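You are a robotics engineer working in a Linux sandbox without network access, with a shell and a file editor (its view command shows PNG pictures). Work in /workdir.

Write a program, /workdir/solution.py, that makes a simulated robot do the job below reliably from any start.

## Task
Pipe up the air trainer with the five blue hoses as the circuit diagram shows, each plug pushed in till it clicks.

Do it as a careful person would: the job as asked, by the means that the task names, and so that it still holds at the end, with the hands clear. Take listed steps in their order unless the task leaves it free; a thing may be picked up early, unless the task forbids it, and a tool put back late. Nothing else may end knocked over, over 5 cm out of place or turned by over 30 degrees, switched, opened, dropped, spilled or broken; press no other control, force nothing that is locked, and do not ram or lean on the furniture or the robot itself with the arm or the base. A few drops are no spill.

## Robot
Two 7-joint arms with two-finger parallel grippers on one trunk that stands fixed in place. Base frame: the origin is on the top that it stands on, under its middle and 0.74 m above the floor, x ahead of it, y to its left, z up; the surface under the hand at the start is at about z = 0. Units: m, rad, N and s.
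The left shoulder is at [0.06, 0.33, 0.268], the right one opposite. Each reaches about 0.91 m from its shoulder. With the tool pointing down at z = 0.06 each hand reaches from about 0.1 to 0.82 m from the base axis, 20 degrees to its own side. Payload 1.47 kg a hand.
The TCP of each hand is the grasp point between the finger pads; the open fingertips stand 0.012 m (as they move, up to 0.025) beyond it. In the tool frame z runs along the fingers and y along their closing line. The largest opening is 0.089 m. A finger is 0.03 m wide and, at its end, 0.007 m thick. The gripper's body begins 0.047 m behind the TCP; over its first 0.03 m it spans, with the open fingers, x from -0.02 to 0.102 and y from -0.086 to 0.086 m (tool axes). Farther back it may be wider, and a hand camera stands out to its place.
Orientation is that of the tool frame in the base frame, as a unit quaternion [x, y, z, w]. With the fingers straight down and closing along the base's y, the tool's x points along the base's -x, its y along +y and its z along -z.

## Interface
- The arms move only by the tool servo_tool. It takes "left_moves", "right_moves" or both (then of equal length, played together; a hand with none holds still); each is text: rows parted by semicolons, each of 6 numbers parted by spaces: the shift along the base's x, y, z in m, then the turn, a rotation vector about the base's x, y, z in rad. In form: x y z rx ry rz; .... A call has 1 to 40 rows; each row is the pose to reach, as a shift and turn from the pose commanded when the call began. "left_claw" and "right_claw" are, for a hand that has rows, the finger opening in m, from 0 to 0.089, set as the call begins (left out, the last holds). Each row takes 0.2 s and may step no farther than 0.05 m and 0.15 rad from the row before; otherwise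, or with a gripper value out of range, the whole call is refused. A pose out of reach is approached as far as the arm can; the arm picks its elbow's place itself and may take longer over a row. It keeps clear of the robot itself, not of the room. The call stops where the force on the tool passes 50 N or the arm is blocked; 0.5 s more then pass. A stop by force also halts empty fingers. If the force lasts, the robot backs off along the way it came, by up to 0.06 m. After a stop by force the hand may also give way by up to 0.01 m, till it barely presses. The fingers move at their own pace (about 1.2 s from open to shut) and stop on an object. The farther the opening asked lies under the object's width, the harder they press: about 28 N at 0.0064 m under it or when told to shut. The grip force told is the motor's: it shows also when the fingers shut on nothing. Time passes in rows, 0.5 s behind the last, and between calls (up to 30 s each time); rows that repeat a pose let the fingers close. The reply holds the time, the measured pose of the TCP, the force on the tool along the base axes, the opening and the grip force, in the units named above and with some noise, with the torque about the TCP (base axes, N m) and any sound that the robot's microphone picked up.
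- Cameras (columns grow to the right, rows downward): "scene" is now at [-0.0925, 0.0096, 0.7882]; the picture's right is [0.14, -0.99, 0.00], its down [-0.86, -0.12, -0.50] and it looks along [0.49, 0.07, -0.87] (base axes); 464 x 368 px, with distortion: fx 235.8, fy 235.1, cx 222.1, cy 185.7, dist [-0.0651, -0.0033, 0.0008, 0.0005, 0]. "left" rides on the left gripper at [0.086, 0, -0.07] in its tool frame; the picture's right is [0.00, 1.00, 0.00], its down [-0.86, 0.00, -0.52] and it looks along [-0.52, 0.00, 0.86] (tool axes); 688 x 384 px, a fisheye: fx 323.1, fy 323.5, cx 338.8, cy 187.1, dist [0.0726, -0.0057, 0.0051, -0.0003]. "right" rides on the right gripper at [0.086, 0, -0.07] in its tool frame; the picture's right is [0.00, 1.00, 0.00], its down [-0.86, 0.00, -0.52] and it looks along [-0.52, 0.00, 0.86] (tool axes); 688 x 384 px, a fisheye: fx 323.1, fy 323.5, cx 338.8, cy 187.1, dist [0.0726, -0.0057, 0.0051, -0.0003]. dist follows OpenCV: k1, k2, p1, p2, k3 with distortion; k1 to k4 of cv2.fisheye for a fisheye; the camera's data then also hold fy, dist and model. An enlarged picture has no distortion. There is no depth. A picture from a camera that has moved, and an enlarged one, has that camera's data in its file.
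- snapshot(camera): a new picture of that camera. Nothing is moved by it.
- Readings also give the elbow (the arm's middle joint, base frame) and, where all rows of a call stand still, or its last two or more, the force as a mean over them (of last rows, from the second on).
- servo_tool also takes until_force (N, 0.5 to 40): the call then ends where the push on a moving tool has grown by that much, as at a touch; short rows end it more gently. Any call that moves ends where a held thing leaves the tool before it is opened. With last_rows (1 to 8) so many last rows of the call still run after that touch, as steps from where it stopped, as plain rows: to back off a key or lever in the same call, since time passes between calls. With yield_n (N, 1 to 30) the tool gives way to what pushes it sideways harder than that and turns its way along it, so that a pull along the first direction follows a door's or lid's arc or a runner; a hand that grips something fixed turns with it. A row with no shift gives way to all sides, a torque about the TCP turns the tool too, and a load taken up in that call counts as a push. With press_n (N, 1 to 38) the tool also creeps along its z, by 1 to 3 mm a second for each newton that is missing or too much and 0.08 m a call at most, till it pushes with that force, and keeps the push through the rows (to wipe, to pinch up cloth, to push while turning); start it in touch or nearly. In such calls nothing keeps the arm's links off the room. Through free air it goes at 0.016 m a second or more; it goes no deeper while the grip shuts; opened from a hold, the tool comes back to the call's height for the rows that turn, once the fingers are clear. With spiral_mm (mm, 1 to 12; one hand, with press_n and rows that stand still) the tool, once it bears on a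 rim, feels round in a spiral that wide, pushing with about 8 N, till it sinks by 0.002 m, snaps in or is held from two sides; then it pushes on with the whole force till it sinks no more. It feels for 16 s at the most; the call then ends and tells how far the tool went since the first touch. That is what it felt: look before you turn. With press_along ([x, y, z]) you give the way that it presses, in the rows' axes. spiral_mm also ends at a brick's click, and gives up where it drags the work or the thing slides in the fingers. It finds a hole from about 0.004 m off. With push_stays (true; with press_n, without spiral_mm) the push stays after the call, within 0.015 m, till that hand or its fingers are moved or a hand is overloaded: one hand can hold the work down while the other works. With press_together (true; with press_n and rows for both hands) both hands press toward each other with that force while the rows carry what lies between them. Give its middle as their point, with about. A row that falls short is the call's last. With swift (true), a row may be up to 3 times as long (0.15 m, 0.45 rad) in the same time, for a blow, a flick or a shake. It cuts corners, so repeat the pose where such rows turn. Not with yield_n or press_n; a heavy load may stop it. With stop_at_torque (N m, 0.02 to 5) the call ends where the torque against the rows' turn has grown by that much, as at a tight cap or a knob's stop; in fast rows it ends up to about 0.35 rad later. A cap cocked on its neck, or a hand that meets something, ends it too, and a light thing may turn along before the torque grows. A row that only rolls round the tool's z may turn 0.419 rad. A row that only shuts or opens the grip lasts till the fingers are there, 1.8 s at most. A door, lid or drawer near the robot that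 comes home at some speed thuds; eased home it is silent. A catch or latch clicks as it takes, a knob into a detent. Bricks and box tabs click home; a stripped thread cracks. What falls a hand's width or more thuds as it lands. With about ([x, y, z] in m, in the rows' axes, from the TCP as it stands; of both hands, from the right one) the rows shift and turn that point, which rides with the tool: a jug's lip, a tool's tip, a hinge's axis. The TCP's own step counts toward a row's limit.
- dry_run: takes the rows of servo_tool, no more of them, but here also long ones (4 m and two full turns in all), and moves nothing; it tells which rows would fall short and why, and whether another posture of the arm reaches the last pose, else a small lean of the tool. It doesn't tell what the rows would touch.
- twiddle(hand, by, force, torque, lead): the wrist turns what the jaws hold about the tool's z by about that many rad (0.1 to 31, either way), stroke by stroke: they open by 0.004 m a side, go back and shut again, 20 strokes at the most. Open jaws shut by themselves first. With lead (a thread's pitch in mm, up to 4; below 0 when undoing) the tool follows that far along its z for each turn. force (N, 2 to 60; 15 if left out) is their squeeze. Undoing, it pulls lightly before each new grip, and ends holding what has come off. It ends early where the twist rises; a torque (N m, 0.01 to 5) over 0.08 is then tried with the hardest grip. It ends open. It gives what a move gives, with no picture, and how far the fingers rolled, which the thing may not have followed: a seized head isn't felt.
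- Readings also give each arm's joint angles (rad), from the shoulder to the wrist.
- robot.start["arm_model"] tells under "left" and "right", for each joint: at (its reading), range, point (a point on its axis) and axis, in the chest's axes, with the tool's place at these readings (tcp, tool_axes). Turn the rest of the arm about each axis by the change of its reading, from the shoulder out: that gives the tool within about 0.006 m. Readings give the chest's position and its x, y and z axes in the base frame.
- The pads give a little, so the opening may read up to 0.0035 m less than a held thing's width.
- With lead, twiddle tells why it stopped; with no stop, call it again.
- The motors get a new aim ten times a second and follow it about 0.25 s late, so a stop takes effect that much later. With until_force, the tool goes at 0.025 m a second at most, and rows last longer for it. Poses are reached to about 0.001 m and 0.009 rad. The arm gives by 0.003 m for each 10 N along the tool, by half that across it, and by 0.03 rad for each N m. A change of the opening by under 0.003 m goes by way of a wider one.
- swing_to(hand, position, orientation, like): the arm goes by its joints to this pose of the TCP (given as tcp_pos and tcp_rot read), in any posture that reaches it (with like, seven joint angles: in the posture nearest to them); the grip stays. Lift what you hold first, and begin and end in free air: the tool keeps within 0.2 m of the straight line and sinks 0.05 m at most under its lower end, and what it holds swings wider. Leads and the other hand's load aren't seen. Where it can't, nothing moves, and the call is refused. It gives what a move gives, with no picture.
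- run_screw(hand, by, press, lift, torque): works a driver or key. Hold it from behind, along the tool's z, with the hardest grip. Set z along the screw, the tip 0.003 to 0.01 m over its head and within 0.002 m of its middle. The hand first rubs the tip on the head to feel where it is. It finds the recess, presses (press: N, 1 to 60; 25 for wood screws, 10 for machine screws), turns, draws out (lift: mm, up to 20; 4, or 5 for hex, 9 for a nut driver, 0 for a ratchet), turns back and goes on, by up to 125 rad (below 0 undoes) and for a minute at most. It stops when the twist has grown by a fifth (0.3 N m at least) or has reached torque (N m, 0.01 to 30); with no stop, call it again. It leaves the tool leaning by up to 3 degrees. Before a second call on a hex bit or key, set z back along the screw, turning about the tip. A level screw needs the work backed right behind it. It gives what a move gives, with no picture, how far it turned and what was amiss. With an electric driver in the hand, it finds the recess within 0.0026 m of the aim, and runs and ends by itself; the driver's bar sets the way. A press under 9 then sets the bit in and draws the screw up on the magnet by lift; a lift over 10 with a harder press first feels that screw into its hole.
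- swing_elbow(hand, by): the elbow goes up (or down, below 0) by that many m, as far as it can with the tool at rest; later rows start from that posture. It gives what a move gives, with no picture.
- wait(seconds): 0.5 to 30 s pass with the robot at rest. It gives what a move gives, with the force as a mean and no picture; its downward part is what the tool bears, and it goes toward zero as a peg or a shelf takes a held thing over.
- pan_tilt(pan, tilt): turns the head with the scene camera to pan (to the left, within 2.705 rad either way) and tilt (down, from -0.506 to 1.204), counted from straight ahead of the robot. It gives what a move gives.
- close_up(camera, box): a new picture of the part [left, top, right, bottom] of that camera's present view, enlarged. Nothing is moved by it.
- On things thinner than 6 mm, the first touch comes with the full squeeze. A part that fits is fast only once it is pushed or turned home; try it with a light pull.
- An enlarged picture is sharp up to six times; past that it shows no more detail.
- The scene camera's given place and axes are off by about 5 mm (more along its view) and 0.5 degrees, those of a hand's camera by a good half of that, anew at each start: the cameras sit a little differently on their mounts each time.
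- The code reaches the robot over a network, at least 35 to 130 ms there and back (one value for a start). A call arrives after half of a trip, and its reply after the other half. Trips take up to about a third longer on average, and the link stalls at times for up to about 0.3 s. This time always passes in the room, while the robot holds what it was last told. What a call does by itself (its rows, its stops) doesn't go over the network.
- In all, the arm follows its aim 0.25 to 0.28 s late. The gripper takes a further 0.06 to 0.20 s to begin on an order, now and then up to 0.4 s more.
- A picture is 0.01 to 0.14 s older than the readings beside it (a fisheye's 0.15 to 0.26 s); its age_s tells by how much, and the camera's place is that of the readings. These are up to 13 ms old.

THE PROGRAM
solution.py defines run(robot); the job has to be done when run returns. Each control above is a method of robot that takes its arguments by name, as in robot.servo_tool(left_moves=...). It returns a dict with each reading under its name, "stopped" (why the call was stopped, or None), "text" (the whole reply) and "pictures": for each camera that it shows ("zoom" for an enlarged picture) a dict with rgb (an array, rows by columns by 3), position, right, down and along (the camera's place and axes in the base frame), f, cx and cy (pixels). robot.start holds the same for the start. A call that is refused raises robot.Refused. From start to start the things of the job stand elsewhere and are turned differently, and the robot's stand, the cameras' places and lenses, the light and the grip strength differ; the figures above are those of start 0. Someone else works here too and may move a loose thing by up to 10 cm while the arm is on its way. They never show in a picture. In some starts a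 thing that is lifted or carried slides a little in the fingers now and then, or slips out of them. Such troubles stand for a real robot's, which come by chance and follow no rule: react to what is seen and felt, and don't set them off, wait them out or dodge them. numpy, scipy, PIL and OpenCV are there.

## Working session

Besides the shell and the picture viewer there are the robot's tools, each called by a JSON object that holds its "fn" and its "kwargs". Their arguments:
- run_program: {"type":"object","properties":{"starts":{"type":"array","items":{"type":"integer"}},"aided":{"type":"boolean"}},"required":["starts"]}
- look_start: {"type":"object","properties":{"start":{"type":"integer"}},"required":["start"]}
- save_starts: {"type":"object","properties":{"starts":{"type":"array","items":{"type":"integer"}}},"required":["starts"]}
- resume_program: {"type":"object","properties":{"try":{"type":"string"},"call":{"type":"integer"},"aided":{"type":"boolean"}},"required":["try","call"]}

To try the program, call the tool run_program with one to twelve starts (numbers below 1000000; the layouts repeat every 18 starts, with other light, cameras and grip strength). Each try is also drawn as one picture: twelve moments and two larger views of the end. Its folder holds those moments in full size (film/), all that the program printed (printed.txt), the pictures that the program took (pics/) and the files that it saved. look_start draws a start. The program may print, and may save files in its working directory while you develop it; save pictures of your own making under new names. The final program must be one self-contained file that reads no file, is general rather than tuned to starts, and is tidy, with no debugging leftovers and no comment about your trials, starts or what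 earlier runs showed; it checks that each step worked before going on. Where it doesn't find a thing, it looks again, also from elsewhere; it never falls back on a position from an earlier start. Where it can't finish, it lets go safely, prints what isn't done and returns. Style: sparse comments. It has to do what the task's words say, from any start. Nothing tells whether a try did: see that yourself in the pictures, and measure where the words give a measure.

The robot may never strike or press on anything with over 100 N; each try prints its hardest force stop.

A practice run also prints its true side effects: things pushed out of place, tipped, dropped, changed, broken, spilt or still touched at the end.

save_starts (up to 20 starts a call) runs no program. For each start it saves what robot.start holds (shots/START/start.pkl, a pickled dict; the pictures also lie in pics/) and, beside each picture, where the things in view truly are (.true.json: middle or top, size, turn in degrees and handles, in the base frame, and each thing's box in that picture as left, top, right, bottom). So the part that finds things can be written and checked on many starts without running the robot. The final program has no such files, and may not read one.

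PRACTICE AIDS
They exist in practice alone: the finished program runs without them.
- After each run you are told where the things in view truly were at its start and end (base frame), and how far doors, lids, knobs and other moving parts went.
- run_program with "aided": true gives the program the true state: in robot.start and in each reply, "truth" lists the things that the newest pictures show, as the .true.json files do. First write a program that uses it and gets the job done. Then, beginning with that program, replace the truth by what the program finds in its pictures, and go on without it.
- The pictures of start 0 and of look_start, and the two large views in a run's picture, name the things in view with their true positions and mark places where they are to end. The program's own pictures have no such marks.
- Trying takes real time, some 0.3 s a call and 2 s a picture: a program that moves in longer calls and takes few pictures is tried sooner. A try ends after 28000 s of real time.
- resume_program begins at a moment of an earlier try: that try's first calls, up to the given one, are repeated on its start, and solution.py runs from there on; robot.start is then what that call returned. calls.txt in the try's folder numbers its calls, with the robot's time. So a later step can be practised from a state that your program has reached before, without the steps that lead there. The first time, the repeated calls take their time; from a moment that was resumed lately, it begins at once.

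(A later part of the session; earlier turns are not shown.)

{"fn": "run_program", "kwargs": {"starts": [0]}}

```text
start 0: the program ran to its end; ended at 12 s after 14 calls; force stops 0; side effects: none; picture: runs/003_start0/film.png
truly, at the start (base frame, m): air hose middle [0.314, 0.615, 0.003]; hose plug middle [0.211, 0.602, 0.006], turned 87.0 degrees; hose plug middle [0.213, 0.638, 0.006], turned -93.0 degrees; air hose middle [0.413, 0.539, 0.003]; hose plug middle [0.309, 0.538, 0.006], turned 81.0 degrees; hose plug middle [0.314, 0.573, 0.006], turned -99.0 degrees; air hose middle [0.345, -0.418, 0.003]; hose plug middle [0.238, -0.42, 0.006], turned 68.0 degrees; hose plug middle [0.252, -0.387, 0.006], turned -112.0 degrees; air hose middle [0.504, -0.419, 0.003]; hose plug middle [0.419, -0.479, 0.006], turned 115.0 degrees; hose plug middle [0.404, -0.446, 0.006], turned -67.0 degrees; air hose middle [0.582, -0.277, 0.003]; hose plug middle [0.602, -0.175, 0.006], turned -21.0 degrees; hose plug middle [0.635, -0.188, 0.006], turned 159.0 degrees; air trainer middle [0.329, 0.129, 0.029], turned -76.0 degrees
truly, at the end (base frame, m): air hose middle [0.314, 0.615, 0.003]; hose plug middle [0.211, 0.602, 0.006], turned 87.0 degrees; air hose middle [0.413, 0.539, 0.003]; hose plug middle [0.309, 0.538, 0.006], turned 81.0 degrees; hose plug middle [0.314, 0.573, 0.006], turned -99.0 degrees; air hose middle [0.345, -0.418, 0.003]; hose plug middle [0.238, -0.42, 0.006], turned 68.0 degrees; hose plug middle [0.252, -0.387, 0.006], turned -112.0 degrees; air hose middle [0.504, -0.419, 0.003]; hose plug middle [0.419, -0.479, 0.006], turned 115.0 degrees; hose plug middle [0.404, -0.446, 0.006], turned -67.0 degrees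; air hose middle [0.582, -0.277, 0.003]; hose plug middle [0.602, -0.175, 0.006], turned -21.0 degrees; hose plug middle [0.635, -0.188, 0.006], turned 159.0 degrees; red air button middle [0.265, 0.052, 0.052], slid to -0.0 (shut 0.0, open 0.003); air trainer middle [0.329, 0.129, 0.029], turned -76.0 degrees
truly, parts that move: red air button slides from 0 (shut) to 3 (open) mm: -0 at the start, -0 to -0 on the way, -0 at the end
02, -0.03]
right_grip_width: 0.0888
right_grip_force: 0.2
right_joint angles: [1.456, -0.323, -0.902, 2.131, -0.269, 1.227, -2.47]
right_elbow: [0.0946, -0.3973, 0.5555]
chest position: [0.0001, -0.0002, 0.268]
chest axes: [[1.0, 0.0001, 0.0], [-0.0001, 1.0, 0.0], [0.0, 0.0, 1.0]]
head pan, tilt: [0.14, 1.051]
time_s: 4.5
left_tcp_pos: [0.3002, 0.5, 0.3]
left_tcp_rot: [0.001, 1.0, -0.001, -0.001]
left_ft_force: [-0.4, -0.3, 0.3]
left_torque: [0.0, 0.03, 0.0]
left_grip_width: 0.0885
left_grip_force: 0.1
left_joint angles: [0.819, -1.22, -0.78, 2.314, -0.752, 1.834, -2.89]
left_elbow: [-0.0904, 0.547, 0.4037]
right_tcp_pos: [0.301, -0.4997, 0.2997]
right_tcp_rot: [-0.001, 1.0, -0.002, 0.001]
right_ft_force: [0.8, 2.2, -0.2]
right_torque: [0.01, 0.02, 0.0]
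right_grip_width: 0.0888
right_grip_force: 0.0
right_joint angles: [0.873, -1.269, -0.778, 2.311, -0.784, 1.876, -2.847]
right_elbow: [-0.0852, -0.5602, 0.3914]
chest position: [0.0001, -0.0002, 0.268]
chest axes: [[1.0, 0.0, 0.0], [0.0, 1.0, 0.0], [0.0, 0.0, 1.0]]
head pan, tilt: [0.14, 1.051]
taken
3.48 times; it has an f, cx and cy of its own {'position': array([-0.0925,  0.0095,  0.7882]), 'right': array([ 0.1395, -0.9902,  0.    ]), 'down': array([-0.8596, -0.1211, -0.4964]), 'along': array([ 0.4916,  0.0692, -0.8681]), 'f': 821.1, 'cx': 221.8, 'cy': 439.2, 'age_s': 0.021, 'rgb': (374, 464, 3)}
2.11 times; it has an f, cx and cy of its own {'position': array([0.2434, 0.13  , 0.2695]), 'right': array([0.0018, 1.    , 0.0017]), 'down': array([ 0.8568, -0.0024,  0.5156]), 'along': array([ 5.156e-01,  5.000e-04, -8.568e-01]), 'f': 683.2, 'cx': 340.5, 'cy': 559.4, 'age_s': 0.208, 'rgb': (688, 688, 3)}
time_s: 11.4
left_tcp_pos: [0.3301, 0.13, 0.2002]
left_tcp_rot: [0.0, 1.0, 0.001, -0.001]
left_ft_force: [0.2, -0.3, -0.3]
left_torque: [-0.02, 0.0, 0.04]
left_grip_width: 0.0885
left_grip_force: 0.1
left_joint angles: [1.304, -0.522, -0.607, 2.524, -0.328, 1.084, -2.222]
left_elbow: [0.0624, 0.4437, 0.5452]
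right_tcp_pos: [0.2705, -0.3998, 0.0413]
right_tcp_rot: [0.0, 1.0, 0.0, 0.001]
right_ft_force: [0.5, -0.6, 0.1]
right_torque: [0.03, -0.01, -0.02]
right_grip_width: 0.0301
right_grip_force: 0.0
right_joint angles: [0.698, -1.309, -1.403, 2.993, -1.367, 1.335, -2.594]
right_elbow: [-0.1242, -0.5523, 0.3511]
right joints allow a turn about the tool's z of: [6.283, -0.349]
chest position: [0.0001, -0.0002, 0.268]
chest axes: [[1.0, 0.0, 0.0], [0.0, 1.0, 0.0], [0.0, 0.0, 1.0]]
head pan, tilt: [0.14, 1.051] []
```

```bash
cd /workdir; ls -R runs/003_start0; cat runs/003_start0/calls.txt; head -c 1500 runs/003_start0/printed.txt
```

```text
runs/003_start0:
calls.txt
film
film.png
pics
printed.txt
solution.py

runs/003_start0/film:
00_0s.png
01_0s.png
02_5s.png
03_5s.png
04_5s.png
05_5s.png
06_10s.png
07_10s.png
08_10s.png
09_10s.png
10_12s.png
11_12s.png

runs/003_start0/pics:
000_left.json
000_left.png
000_right.json
000_right.png
000_scene.json
000_scene.png
003_scene.json
003_scene.png
004_zoom.json
004_zoom.png
005_zoom.json
005_zoom.png
006_zoom.json
006_zoom.png
008_left.json
008_left.png
009_zoom.json
009_zoom.png
011_right.json
011_right.png
013_zoom.json
013_zoom.png
015_right.json
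015_right.png
1 1.8 s swing_to
2 4.5 s swing_to
3 4.6 s snapshot
4 4.7 s close_up
5 4.9 s close_up
6 5.0 s close_up
7 6.9 s swing_to
8 7.0 s snapshot
9 7.2 s close_up
10 9.6 s swing_to
11 9.7 s snapshot
12 9.8 s close_up
13 11.4 s servo_tool
14 11.5 s snapshot
time_s: 0.0
left_tcp_pos: [0.3923, 0.2456, 0.2739]
left_tcp_rot: [0.0, 1.0, 0.0, 0.0]
left_ft_force: [0.0, 0.8, 0.8]
left_torque: [0.01, -0.02, -0.04]
left_grip_width: 0.0885
left_grip_force: 0.1
left_joint angles: [0.627, -0.485, -0.314, 2.344, -0.152, 1.265, -2.749]
left_elbow: [-0.0061, 0.397, 0.5502]
right_tcp_pos: [0.4381, -0.1492, 0.2645]
right_tcp_rot: [0.0, 1.0, 0.0, 0.0]
right_ft_force: [0.6, -0.1, 0.4]
right_torque: [0.03, 0.0, 0.02]
right_grip_width: 0.0888
right_grip_force: 0.0
right_joint angles: [1.456, -0.325, -0.902, 2.131, -0.269, 1.227, -2.47]
right_elbow: [0.0946, -0.3973, 0.5555]
chest position: [0.0001, -0.0002, 0.268]
chest axes: [[1.0, -0.0002, 0.0], [0.0002, 1.0, 0.0], [0.0, 0.0, 1.0]]
head pan, tilt: [0.14, 1.051]
time_s: 1.8
left_tcp_pos: [0.2998, 0.5003, 0.3001]
left_tcp_rot: [0.001, 1.0, -0.002, 0.0]
left_ft_force: [-0.2, 0.0, 0.7]
left_torque: [-0.02, 0.02, 0.0]
left_grip_width: 0.0885
left_grip_force: 0.0
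left_joint angles: [0.817, -1.223, -0.78, 2.314, -0.752, 1.836, -2.892]
left_elbow: [-0.0948, 0.5458, 0.4015]
right_tcp_pos: [0.438, -0.1489, 0.2644]
right_tcp_rot: [0.0, 1.0, 0.0, 0.0]
right_ft_force: [-0.2, 0.8, -0.2]
right_torque: [-0.01, 0.02, -0.03]
right_grip_width: 0.0888
right_grip_force: 0.2
right_joint angles: [1.456, -0.323, -0.902, 2.131, -0.269, 1.227, -2.47]
right_elbow: [0.0946, -0.3973, 0.5555]
chest position: [0.0001, -0.0002, 0.268]
chest axes: [[1.0, 0.0001, 0.0], [-0.0001, 1.0, 0.0], [0.0, 0.0, 1.0]]
head pan, tilt: [0.14, 1.
```

View /workdir/runs/003_start0/film.png

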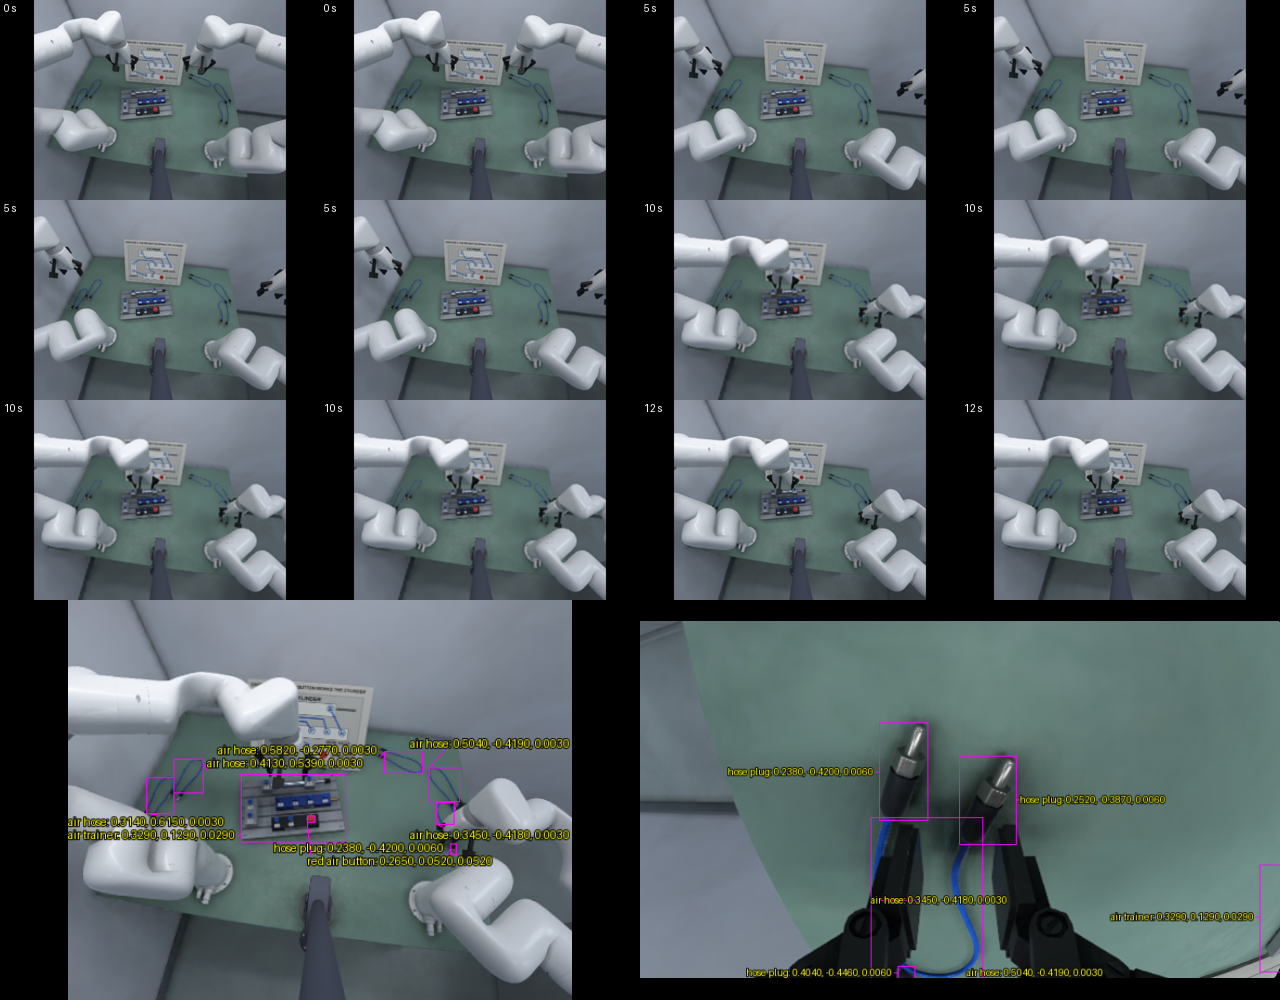

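```bash
cd /workdir; python3 -c "
import cv2,numpy as np
p='runs/003_start0/pics/'
a=[cv2.imread(p+f'00{i}_zoom.png') for i in (4,5)]
a=[cv2.resize(x,None,fx=1.6,fy=1.6,interpolation=cv2.INTER_CUBIC) for x in a]
h=max(x.shape[0] for x in a)
a=[np.pad(x,((0,h-x.shape[0]),(0,0),(0,0))) for x in a]
cv2.imwrite('tmp/a.png',np.hstack(a))
a=[cv2.imread(p+f) for f in ('009_zoom.png','013_zoom.png')]
h=max(x.shape[0] for x in a)
a=[np.pad(x,((0,h-x.shape[0]),(0,0),(0,0))) for x in a]
cv2.imwrite('tmp/b.png',np.hstack(a))
"; cat runs/003_start0/pics/013_zoom.json
```

```text
{"position": [0.1838, -0.3998, 0.1506], "right": [0.0034, 1.0, -0.0025], "down": [0.8565, -0.0016, 0.516], "along": [0.516, -0.004, -0.8565], "f": 1264.3, "cx": 338.5, "cy": 715.5, "age_s": 0.226}
```

View /workdir/tmp/a.png

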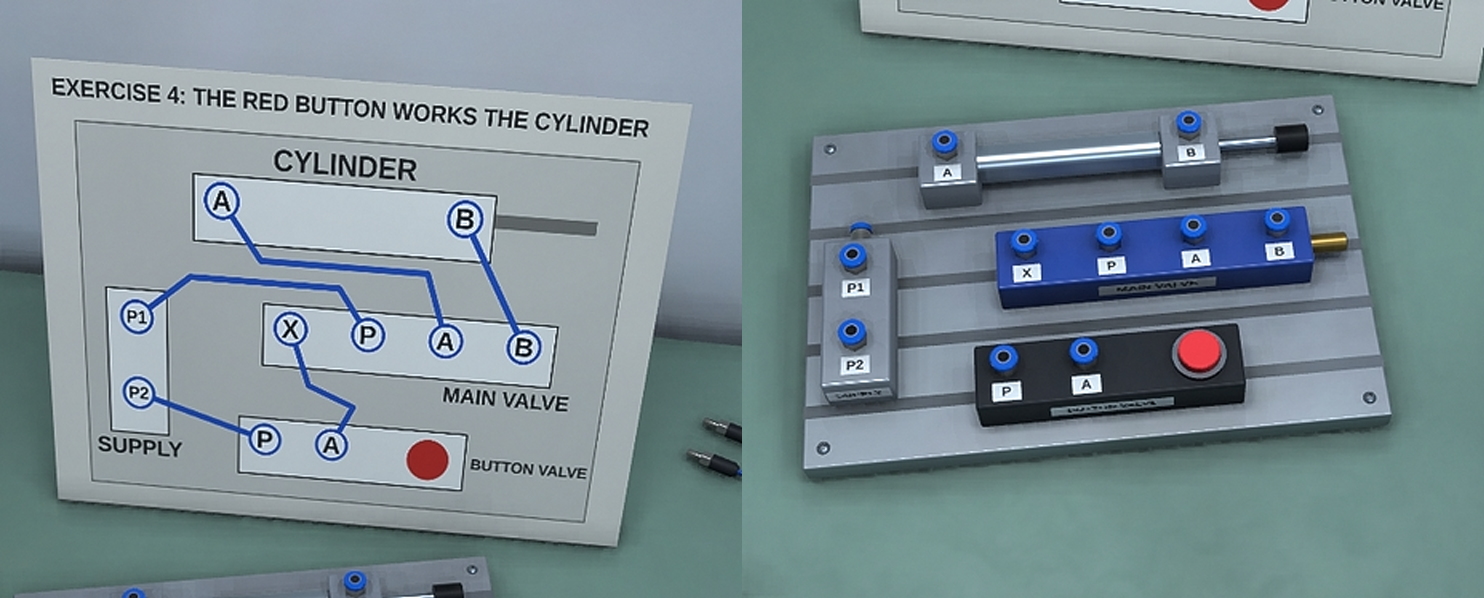

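View /workdir/tmp/b.png

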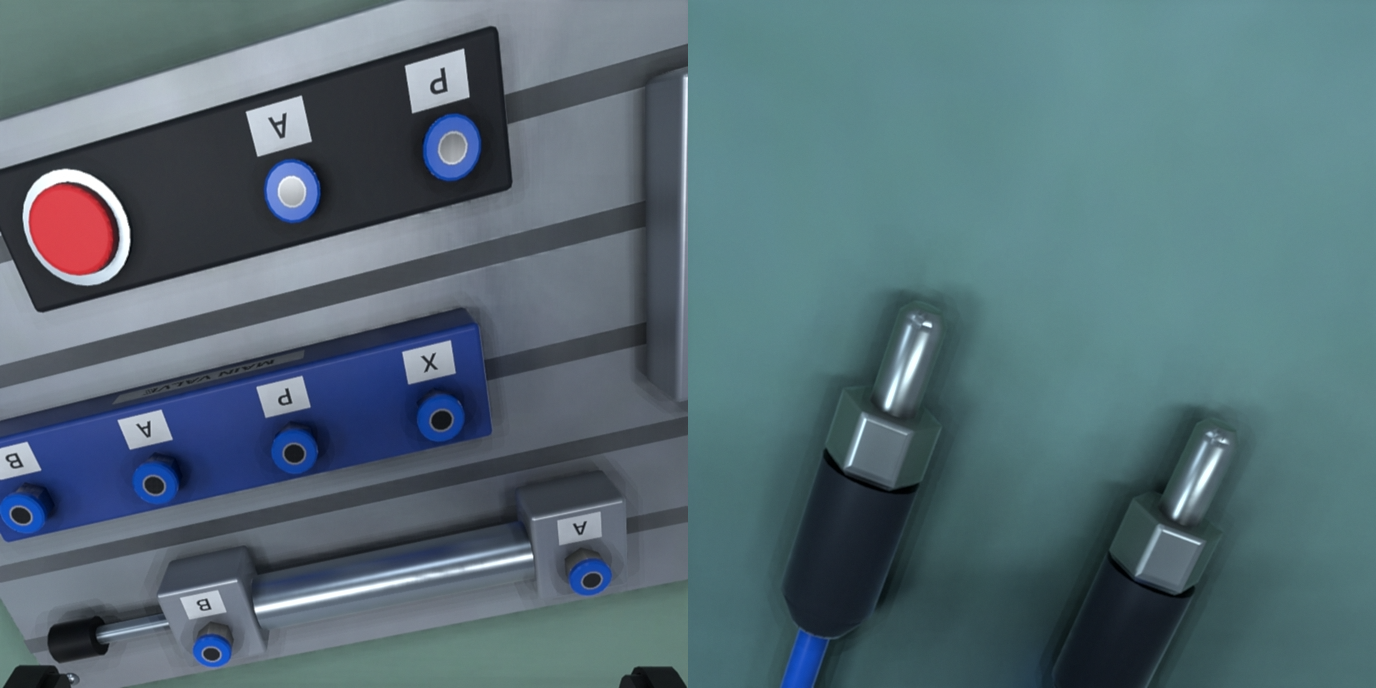

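```bash
cd /workdir; cat > geo.py <<'EOF'
import numpy as np, cv2, json, pickle
def load(path):
    d=json.load(open(path[:-4]+'.json'))
    for k in ('position','right','down','along'): d[k]=np.array(d[k])
    d['rgb']=cv2.imread(path)[:,:,::-1].copy()
    return d
def axes(p):
    R=np.array([p['right'],p['down'],p['along']],float).T
    u,_,vt=np.linalg.svd(R); return u@vt
def project(p,X):
    X=np.asarray(X,float); sh=X.shape[:-1]
    c=(X.reshape(-1,3)-p['position'])@axes(p)
    d=p.get('dist'); fy=p.get('fy',p['f'])
    if p.get('model')=='fisheye':
        r=np.hypot(c[:,0],c[:,1])+1e-12; th=np.arctan2(r,c[:,2]); t2=th*th
        s=th*(1+t2*(d[0]+t2*(d[1]+t2*(d[2]+t2*d[3]))))/r
        x,y=c[:,0]*s,c[:,1]*s
    else:
        z=np.maximum(c[:,2],1e-6); x,y=c[:,0]/z,c[:,1]/z
        if d is not None:
            r2=np.minimum(x*x+y*y,3); k=1+r2*(d[0]+r2*(d[1]+r2*d[4]))
            x,y=x*k+2*d[2]*x*y+d[3]*(r2+2*x*x), y*k+d[2]*(r2+2*y*y)+2*d[3]*x*y
    return np.stack([p['f']*x+p['cx'],fy*y+p['cy']],-1).reshape(sh+(2,))
def rays(p,uv):
    uv=np.asarray(uv,float).reshape(-1,2); d=p.get('dist'); fy=p.get('fy',p['f'])
    K=np.array([[p['f'],0,p['cx']],[0,fy,p['cy']],[0,0,1]])
    if p.get('model')=='fisheye': n=cv2.fisheye.undistortPoints(uv[:,None],K,np.array(d,float))[:,0]
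    else: n=cv2.undistortPoints(uv[:,None],K,np.array(d if d is not None else [0]*5,float))[:,0]
    v=np.c_[n,np.ones(len(n))]@axes(p).T
    return v/np.linalg.norm(v,axis=1)[:,None]
def on_plane(p,uv,z):
    v=rays(p,uv); return p['position']+v*((z-p['position'][2])/v[:,2])[:,None]
def top(p,z,x0,x1,y0,y1,res):
    xs=np.arange(x1,x0,-res); ys=np.arange(y1,y0,-res)
    X,Y=np.meshgrid(xs,ys,indexing='ij')
    uv=project(p,np.stack([X,Y,np.full_like(X,z)],-1)).astype(np.float32)
    return cv2.remap(p['rgb'],uv[...,0],uv[...,1],cv2.INTER_LINEAR)
def tile(ims,n,path,w=None):
    if w: ims=[cv2.resize(i,(w,int(i.shape[0]*w/i.shape[1])),interpolation=cv2.INTER_AREA) for i in ims]
    H=max(i.shape[0] for i in ims); W=max(i.shape[1] for i in ims)
    ims=[np.pad(i,((0,H-i.shape[0]),(0,W-i.shape[1]),(0,0))) for i in ims]
    while len(ims)%n: ims.append(np.zeros_like(ims[0]))
    cv2.imwrite(path,np.vstack([np.hstack(ims[i:i+n]) for i in range(0,len(ims),n)])[:,:,::-1])
EOF
python3 -c "
from geo import *
ims=[]
for s in [0,1,4,7,8,9,12,13,14]:
    p=pickle.load(open(f'shots/{s}/start.pkl','rb'))['pictures']['scene']
    im=top(p,0,-0.3,1.0,-1.0,1.0,0.004).copy()
    for x in np.arange(-0.2,1,0.2): cv2.line(im,(0,int((1-x)/0.004)),(499,int((1-x)/0.004)),(255,255,0) if abs(x)<1e-6 else (90,90,0),1)
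    for y in np.arange(-0.8,1,0.2): cv2.line(im,(int((1-y)/0.004),0),(int((1-y)/0.004),400),(255,255,0) if abs(y)<1e-6 else (90,90,0),1)
    cv2.putText(im,str(s),(5,25),0,0.8,(255,0,0),2)
    ims.append(im)
tile(ims,3,'tmp/a.png')
"
```

```text
(no output)
```

View /workdir/tmp/a.png

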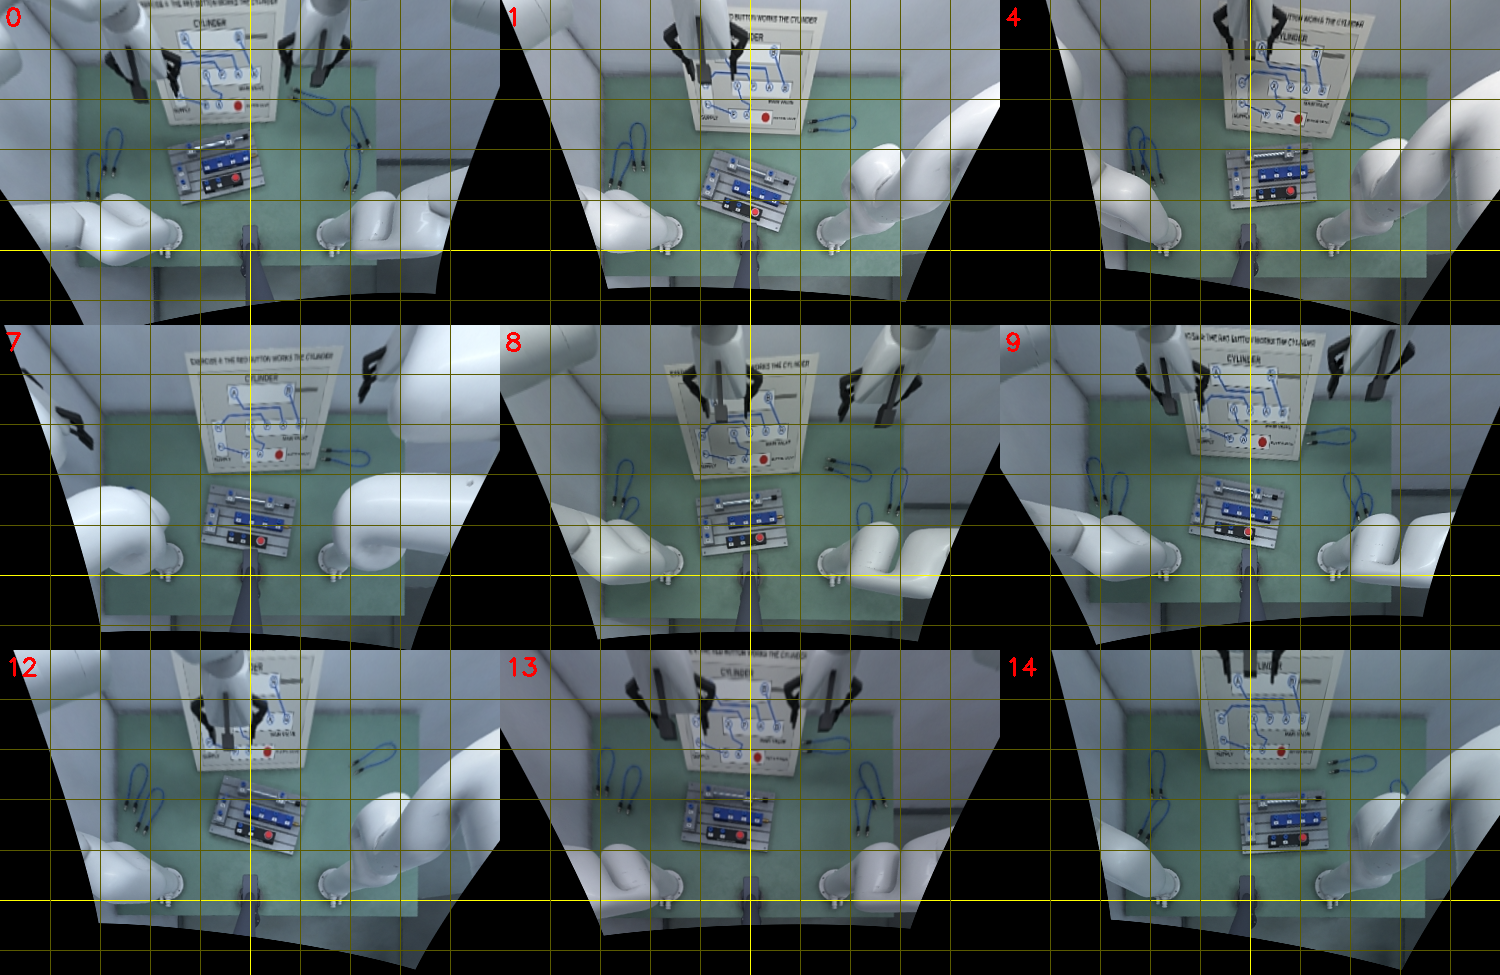

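```bash
cd /workdir; cat > lib0.py <<'EOF'
import numpy as np, cv2
from scipy.spatial.transform import Rotation as Rot
UP=np.array([0,0,1.])
def unit(v):
    v=np.asarray(v,float); return v/np.linalg.norm(v)
def frame(z,x):
    z=unit(z); x=unit(np.asarray(x,float)-z*np.dot(x,z)); return np.c_[x,np.cross(z,x),z]
def rot(v): return Rot.from_rotvec(v).as_matrix()
def rv(R): return Rot.from_matrix(R).as_rotvec()
class Kin:
    def __init__(s,m,chest=(0,0,0.268)):
        s.at=np.array(m['at']); s.rng=np.array(m['range']); s.pt=np.array(m['point'])+chest
        s.ax=np.array([unit(a) for a in m['axis']]); s.tcp=np.array(m['tcp'])+chest
        s.R=Rot.from_matrix(np.array(m['tool_axes']).T).as_matrix()
    def fk(s,q):
        R=np.eye(3); t=np.zeros(3); P=[];A=[]
        for i in range(7):
            P.append(R@s.pt[i]+t); A.append(R@s.ax[i])
            r=cv2.Rodrigues(s.ax[i]*(q[i]-s.at[i]))[0]
            t=t+R@(s.pt[i]-r@s.pt[i]); R=R@r
        return R@s.tcp+t,R@s.R,np.array(P),np.array(A)
    def ik(s,p,R,q0,j3=0.):
        q=np.array(q0,float)
        for it in range(80):
            tp,tR,P,A=s.fk(q)
            e=np.r_[p-tp,0.3*cv2.Rodrigues(R@tR.T)[0].ravel()]
            J=np.r_[np.cross(A,tp-P).T,0.3*A.T]
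            Ji=J.T@np.linalg.inv(J@J.T+1e-4*np.eye(6))
            n=np.zeros(7); n[2]=0.5*(j3-q[2]) if it<60 else 0
            d=Ji@e+n-Ji@J@n
            q=np.clip(q+d*min(1,0.4/(np.abs(d).max()+1e-9)),s.rng[:,0]+0.08,s.rng[:,1]-0.08)
            if np.abs(d).max()<1e-4: break
        return q if np.linalg.norm(e)<1e-3 else None
    def best(s,p,R,near,j3=0.):
        az=np.arctan2(p[1]-s.pt[0][1],p[0]-s.pt[0][0])*s.ax[0][2]
        out=[]
        for j7 in (-2,0,2):
            q=s.ik(np.array(p,float),R,[az,0,0,2,0,1.2,j7],j3)
            if q is not None: out.append(q)
        return min(out,key=lambda q:np.abs(q-near).sum()) if out else None
class Bot:
    def __init__(s,robot):
        s.r=robot; s.last=robot.start
        s.kin={h:Kin(robot.start['arm_model'][h]) for h in ('left','right')} if 'arm_model' in robot.start else None
    def pos(s,h): return np.array(s.last[h+'_tcp_pos'])
    def R(s,h): return Rot.from_quat(s.last[h+'_tcp_rot']).as_matrix()
    def q(s,h): return np.array(s.last[h+'_joint angles'])
    def note(s,r,h,tag):
        s.last=r
        keys=('time_s','left_','right_','chest','head')
        extra=[l for l in r['text'].split('\n') if not l.startswith(keys)]
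        print(tag,h,r['time_s'],r[h+'_tcp_pos'],'F',r[h+'_ft_force'],'T',r[h+'_torque'],'w',r[h+'_grip_width'],r[h+'_grip_force'],'q',np.round(s.q(h),2),r['stopped'],extra)
        return r
    def move(s,h,p=None,R=None,claw=None,step=0.04,hold=0,**kw):
        d=np.zeros(3) if p is None else np.asarray(p)-s.pos(h)
        w=np.zeros(3) if R is None else rv(R@s.R(h).T)
        n=int(max(1,np.ceil(np.linalg.norm(d)/step),np.ceil(np.linalg.norm(w)/0.13)))
        rows=[np.r_[d,w]*min(1,(i+1)/n) for i in range(n+hold)]
        a={h+'_moves':';'.join(' '.join('%.5f'%v for v in r) for r in rows)}
        if claw is not None: a[h+'_claw']=claw
        return s.note(s.r.servo_tool(**a,**kw),h,'move')
    def swing(s,h,p,R,j3=0.):
        q=s.kin[h].best(p,R,s.q(h),j3)
        print('like',q)
        kw={} if q is None else {'like':[float(v) for v in q]}
        return s.note(s.r.swing_to(hand=h,position=[float(v) for v in p],orientation=Rot.from_matrix(R).as_quat().tolist(),**kw),h,'swing')
    def snap(s,c): return s.r.snapshot(camera=c)['pictures'][c]
    def zoom(s,c,box): return s.r.close_up(camera=c,box=[int(v) for v in box])['pictures']['zoom']
EOF
cat > exp.py <<'EOF'
def run(robot):
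    b=Bot(robot)
    a=np.radians(-112-90); t=np.array([np.cos(a),np.sin(a),0])
    c=np.array([0.252,-0.387,0.006])
    Rg=frame(-UP,t)
    g=c+t*0.012
    b.swing('right',g+UP*0.12,Rg)
    b.move('right',g+UP*0.05,Rg,claw=0.025,hold=3)
    b.move('right',g+UP*0.01,Rg,until_force=4)
    b.move('right',b.pos('right')+UP*0.003)
    b.snap('right')
    b.move('right',claw=0.0)
    b.snap('right')
    b.move('right',b.pos('right')+UP*0.10)
    b.swing('left',[0.36,0.0,0.2],frame([0,-1,-0.0],[0,0,1]))
    b.move('right',[0.36,-0.25,0.14])
    b.snap('left'); b.snap('scene')
    b.move('right',[0.36,-0.25,0.25],frame([0,1,0],[0,0,-1])@np.eye(3))
    b.snap('left'); b.snap('scene')
    b.move('right',[0.36,-0.25,0.42])
    b.snap('left'); b.snap('scene')
    robot.wait(seconds=2)
    b.snap('left')
EOF
cat lib0.py exp.py > solution.py
```

```text
(no output)
```

{"fn": "run_program", "kwargs": {"starts": [0]}}

```text
start 0: the program ran to its end; ended at 23 s after 20 calls; force stops 0; side effects: ac hose b is still touched; picture: runs/004_start0/film.png
truly, at the start (base frame, m): air hose middle [0.314, 0.615, 0.003]; hose plug middle [0.211, 0.602, 0.006], turned 87.0 degrees; hose plug middle [0.213, 0.638, 0.006], turned -93.0 degrees; air hose middle [0.413, 0.539, 0.003]; hose plug middle [0.309, 0.538, 0.006], turned 81.0 degrees; hose plug middle [0.314, 0.573, 0.006], turned -99.0 degrees; air hose middle [0.345, -0.418, 0.003]; hose plug middle [0.238, -0.42, 0.006], turned 68.0 degrees; hose plug middle [0.252, -0.387, 0.006], turned -112.0 degrees; air hose middle [0.504, -0.419, 0.003]; hose plug middle [0.419, -0.479, 0.006], turned 115.0 degrees; hose plug middle [0.404, -0.446, 0.006], turned -67.0 degrees; air hose middle [0.582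, -0.277, 0.003]; hose plug middle [0.602, -0.175, 0.006], turned -21.0 degrees; hose plug middle [0.635, -0.188, 0.006], turned 159.0 degrees; air trainer middle [0.329, 0.129, 0.029], turned -76.0 degrees
truly, at the end (base frame, m): air hose middle [0.314, 0.615, 0.003]; hose plug middle [0.211, 0.602, 0.006], turned 87.0 degrees; hose plug middle [0.213, 0.638, 0.006], turned -93.0 degrees; air hose middle [0.413, 0.539, 0.003]; hose plug middle [0.309, 0.538, 0.006], turned 81.0 degrees; hose plug middle [0.314, 0.573, 0.006], turned -99.0 degrees; air hose middle [0.427, -0.205, 0.304]; hose plug middle [0.427, -0.229, 0.119], turned 175.0 degrees; hose plug middle [0.377, -0.231, 0.416], turned 59.0 degrees; air hose middle [0.504, -0.419, 0.003]; hose plug middle [0.419, -0.479, 0.006], turned 115.0 degrees; hose plug middle [0.404, -0.446, 0.006], turned -67.0 degrees; air hose middle [0.582, -0.277, 0.003]; hose plug middle [0.602, -0.175, 0.006], turned -21.0 degrees; hose plug middle [0.635, -0.188, 0.006], turned 159.0 degrees; red air button middle [0.265, 0.052, 0.052], slid to -0.0 (shut 0.0, open 0.003)
truly, parts that move: red air button slides from 0 (shut) to 3 (open) mm: -0 at the start, -0 to -0 on the way, -0 at the end
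-0.88  3.02 -0.87  1.53 -2.3 ] None []
move right 3.9 [0.2414, -0.3833, 0.0574] F [0.8, 2.2, -0.2] T [0.01, 0.0, -0.02] w 0.0248 0.1 q [ 0.49 -1.31 -1.21  3.11 -1.19  1.32 -2.3 ] None ["right joints allow a turn about the tool's z of: [5.585, -0.873]"]
move right 6.2 [0.2411, -0.3823, 0.0253] F [0.1, -0.1, 1.2] T [0.02, 0.0, 0.0] w 0.0248 0.7 q [ 0.54 -1.18 -1.4   3.12 -1.39  1.19 -2.24] stopped in row 2 (right hand): the force on the tool changed by as much as was asked; the commanded pose now lies on the row's line, as far along as the tool got ["right joints allow a turn about the tool's z of: [3.665, -0.698]", "stopped in row 2 (right hand): the force on the tool changed by as much as was asked; the commanded pose now lies on the row's line, as far along as the tool got"]
move right 7.0 [0.2409, -0.382, 0.0281] F [0.1, 0.3, 0.2] T [-0.01, -0.01, 0.0] w 0.0248 0.0 q [ 0.53 -1.19 -1.37  3.12 -1.37  1.2  -2.25] None ["right joints allow a turn about the tool's z of: [3.316, -0.698]"]
move right 8.7 [0.2409, -0.3819, 0.0281] F [-0.3, -0.4, 0.1] T [0.01, 0.01, -0.01] w 0.0105 28.0 q [ 0.53 -1.19 -1.37  3.12 -1.36  1.2  -2.25] None ["right joints allow a turn about the tool's z of: [3.316, -0.698]"]
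move right 10.1 [0.2405, -0.3824, 0.1289] F [0.1, -0.3, 0.5] T [0.04, 0.06, -0.02] w 0.0105 28.2 q [ 0.55 -1.43 -0.85  3.01 -0.85  1.52 -2.31] None ["right joints allow a turn about the tool's z of: [6.283, -1.047]"]
like [ 2.97861937e-01  8.88550335e-02 -2.44291623e-04  2.65030136e+00
  1.84576861e+00  1.45571891e+00 -2.75511980e+00]
swing left 13.2 [0.36, 0.0, 0.199] F [0.4, 0.6, -0.4] T [-0.01, 0.01, -0.04] w 0.0885 0.0 q [ 0.42  0.09 -0.13  2.65  1.85  1.47 -2.75] None []
move right 15.1 [0.3599, -0.2501, 0.1384] F [0.5, -0.4, 0.1] T [0.01, -0.03, 0.01] w 0.0105 27.7 q [ 1.28 -0.75 -1.    2.68 -0.72  1.06 -1.92] None ["right joints allow a turn about the tool's z of: [6.283, -1.396]"]
move right 18.2 [0.3606, -0.249, 0.2024] F [0.2, -0.8, -0.2] T [-0.02, 0.01, 0.01] w 0.0105 27.9 q [ 0.79 -2.02 -1.55  2.97 -1.23  1.13 -3.06] None ['right hand out of reach, approached as far as the arm can: row 11 (row 11: joint 2, 7 at its end (1 is at the shoulder); short by 0.005 m and 0.122 rad)', "right joints allow a turn about the tool's z of: [6.283, 0.0]"]
move right 20.4 [0.36, -0.2482, 0.4206] F [0.5, -0.4, -0.5] T [0.0, 0.04, -0.01] w 0.0105 28.2 q [ 1.3  -1.68 -0.68  2.55 -0.68  1.16 -2.77] None ["right joints allow a turn about the tool's z of: [6.283, -0.524]"]
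```

```bash
cd /workdir; d=$(ls -d runs/* | tail -1); ls $d/pics | grep png | tr '\n' ' '
```

```text
000_left.png 000_right.png 000_scene.png 006_right.png 008_right.png 013_left.png 014_scene.png 016_left.png 017_scene.png 019_left.png 020_scene.png 022_left.png 
```

```bash
cd /workdir; cat > show.py <<'EOF'
import sys,glob,os
from geo import *
# show.py run n w names...
run=sys.argv[1]
d=sorted(glob.glob('runs/*'))[-1] if run=='-' else glob.glob(f'runs/{int(run):03d}_*')[0]
n=int(sys.argv[2]); w=int(sys.argv[3])
fs=[]
for a in sys.argv[4:]:
    fs+=sorted(glob.glob(f'{d}/{a}') if '.' in a else glob.glob(f'{d}/pics/{a}*.png'))
ims=[]
for f in fs:
    im=cv2.imread(f)[:,:,::-1].copy()
    im=cv2.resize(im,(w,int(im.shape[0]*w/im.shape[1])),interpolation=cv2.INTER_AREA if w<im.shape[1] else cv2.INTER_CUBIC)
    cv2.putText(im,os.path.basename(f)[:-4],(3,14),0,0.45,(255,255,0),1)
    ims.append(im)
tile(ims,n,'tmp/a.png'); print(d,len(ims))
EOF
python3 show.py - 2 688 006 008 013 016 019 022 014 017
```

```text
runs/004_start0 8
```

View /workdir/tmp/a.png

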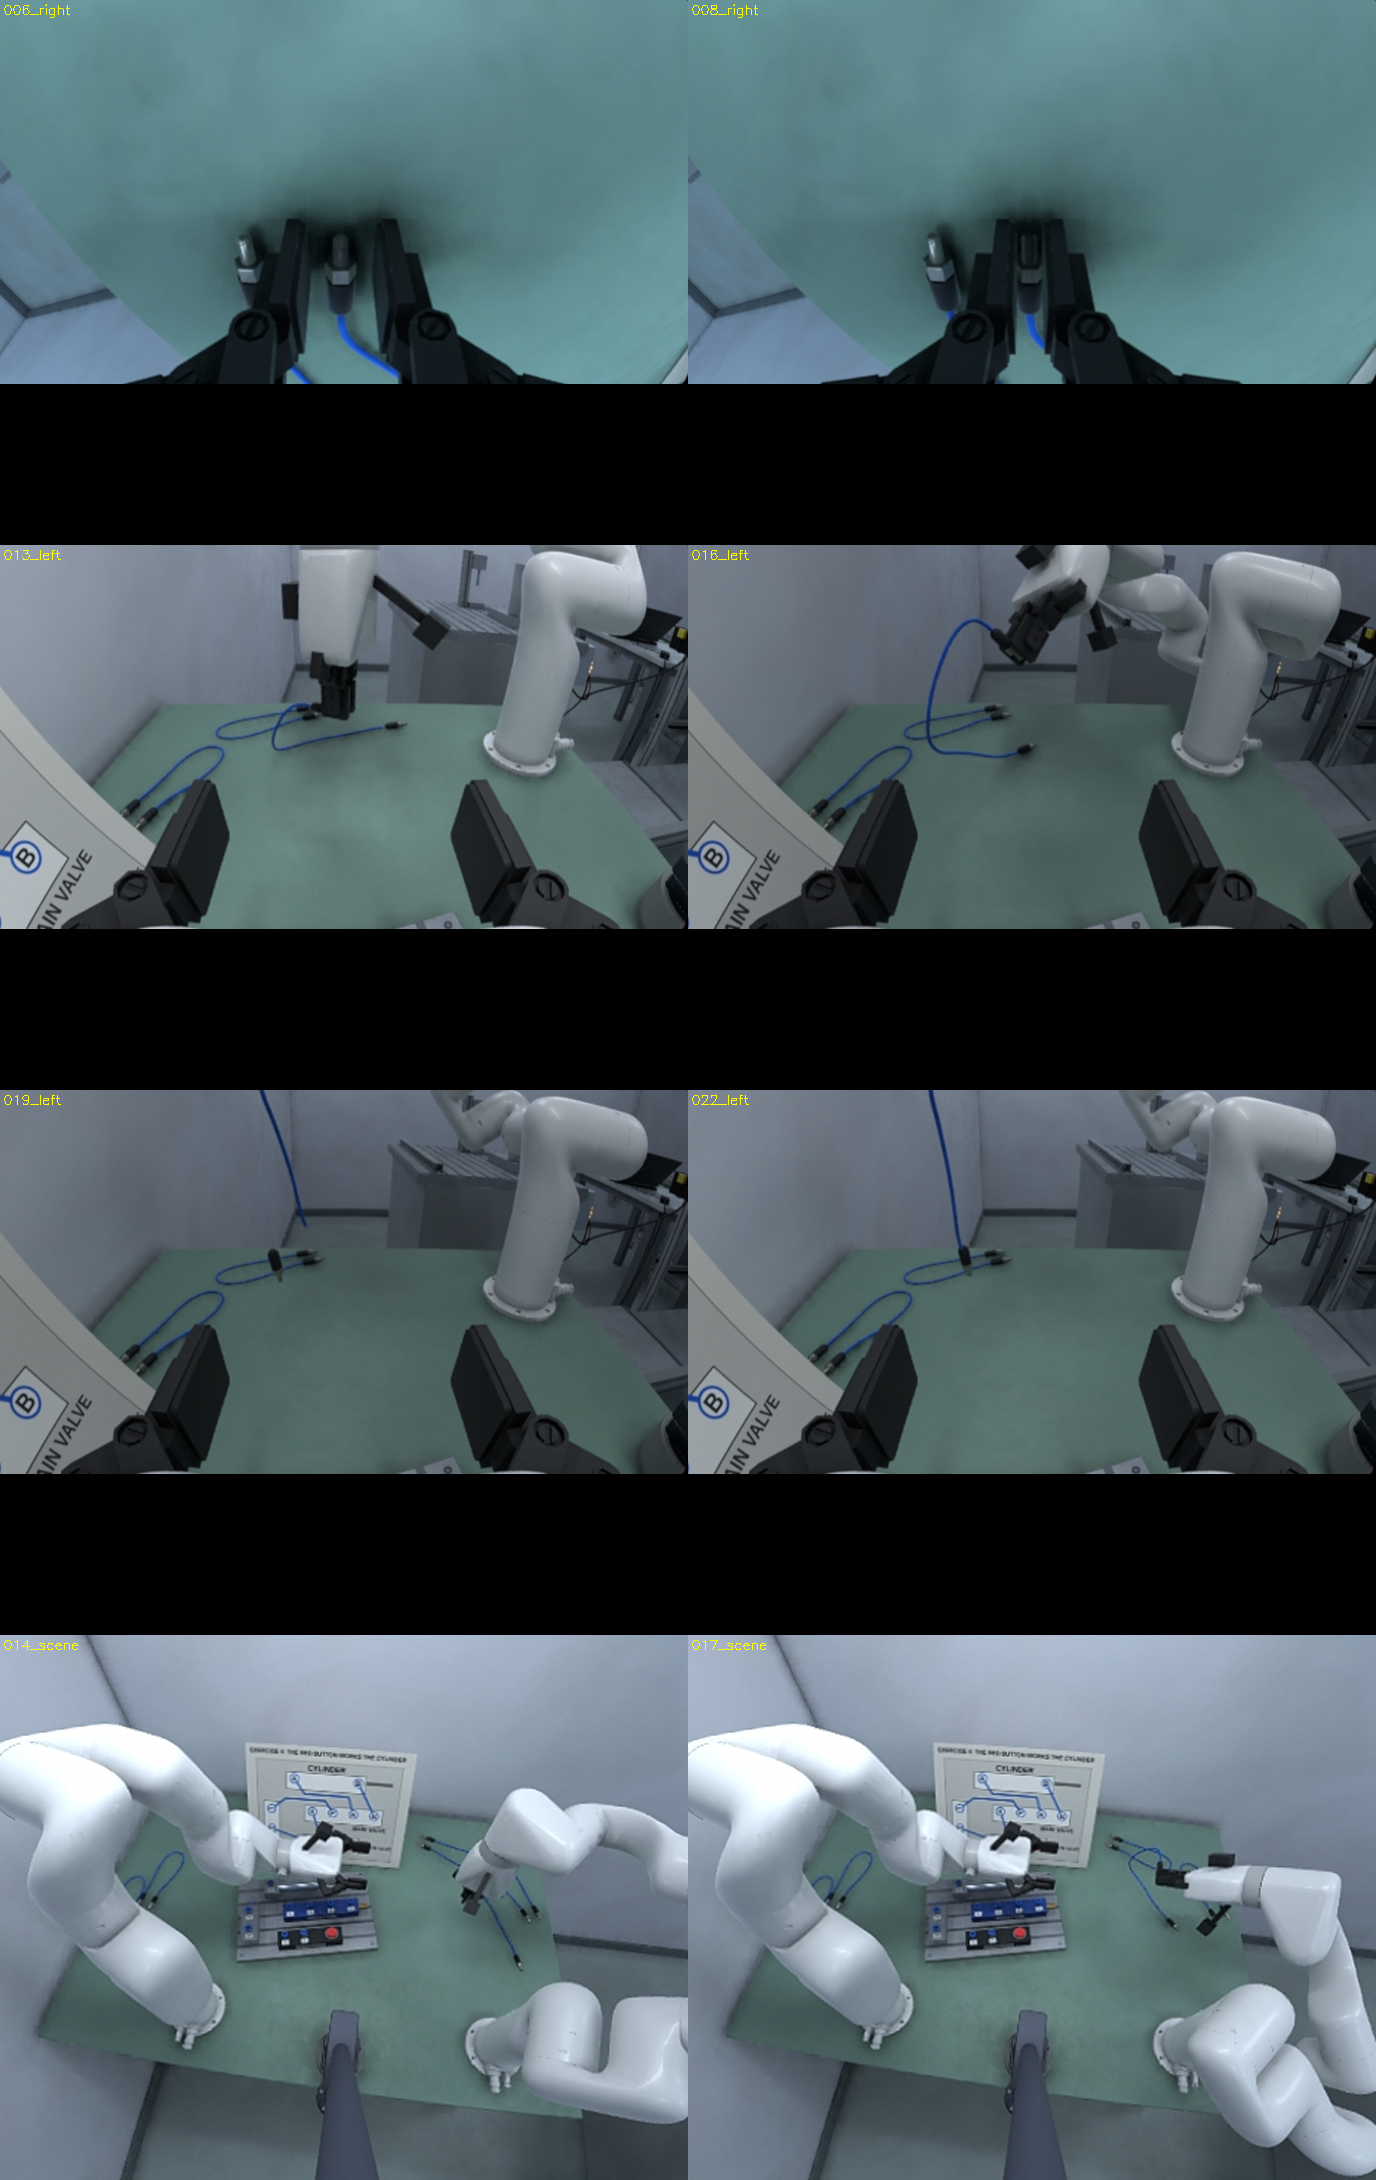

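```bash
cd /workdir; sed -i "s/        print('like',q)/        if q is None: print('no like')/" lib0.py; cat > exp.py <<'EOF'
CAM=np.array([0.086,0,-0.07]); LOOK=unit([-0.516,0,0.856])
def view_pose(eye,along,up):
    # up: base direction of the picture's top
    Rc=frame(along,up); Rt=frame(LOOK,[1,0,0])
    R=Rc@Rt.T
    return np.array(eye)-R@CAM,R
def run(robot):
    b=Bot(robot)
    c=np.array([0.329,0.129,0.05])
    b.swing('right',[0.35,-0.4,0.3],frame(-UP,[-1,-0.5,0]))
    for h in ('left','right'):
        sg=1 if h=='left' else -1
        for up,off in (([-1,0,0],[-0.03,0,0.24]),([-1,0,0],[-0.1,0,0.2]),([0,sg,0],[0,0.1*sg,0.24]),([0,-sg,0],[0,-0.1*sg,0.24])):
            if h=='left' and up[1]>0: up=[0.3,1,0]
            p,R=view_pose(c+off,-np.array(off),up)
            try: b.swing(h,p,R)
            except robot.Refused as e: print('refused',e); continue
            robot.wait(seconds=0.5)
            b.snap(h)
            if up[1]==0:
                b.zoom(h,[100,40,350,340]); b.zoom(h,[330,40,580,340])
            else:
                b.zoom(h,[190,0,490,300]); b.zoom(h,[190,84,490,384])
        b.swing(h,[0.35,0.4*sg,0.3],frame(-UP,[-1,0.5*sg,0]))
    b.swing('right',[0.35,-0.3,0.25],frame(-UP,[-1,0,0]))
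    b.move('right',claw=0.012,hold=6)
    p,R=view_pose([0.35,0.1,0.36],[0,-1,0],[0,0,1])
    b.swing('left',p,R)
    b.snap('left'); b.zoom('left',[224,60,464,300])
    b.swing('right',[0.35,-0.3,0.25],frame(-UP,[0,1,0]))
    b.zoom('left',[224,60,464,300])
EOF
cat lib0.py exp.py > solution.py
```

```text
(no output)
```

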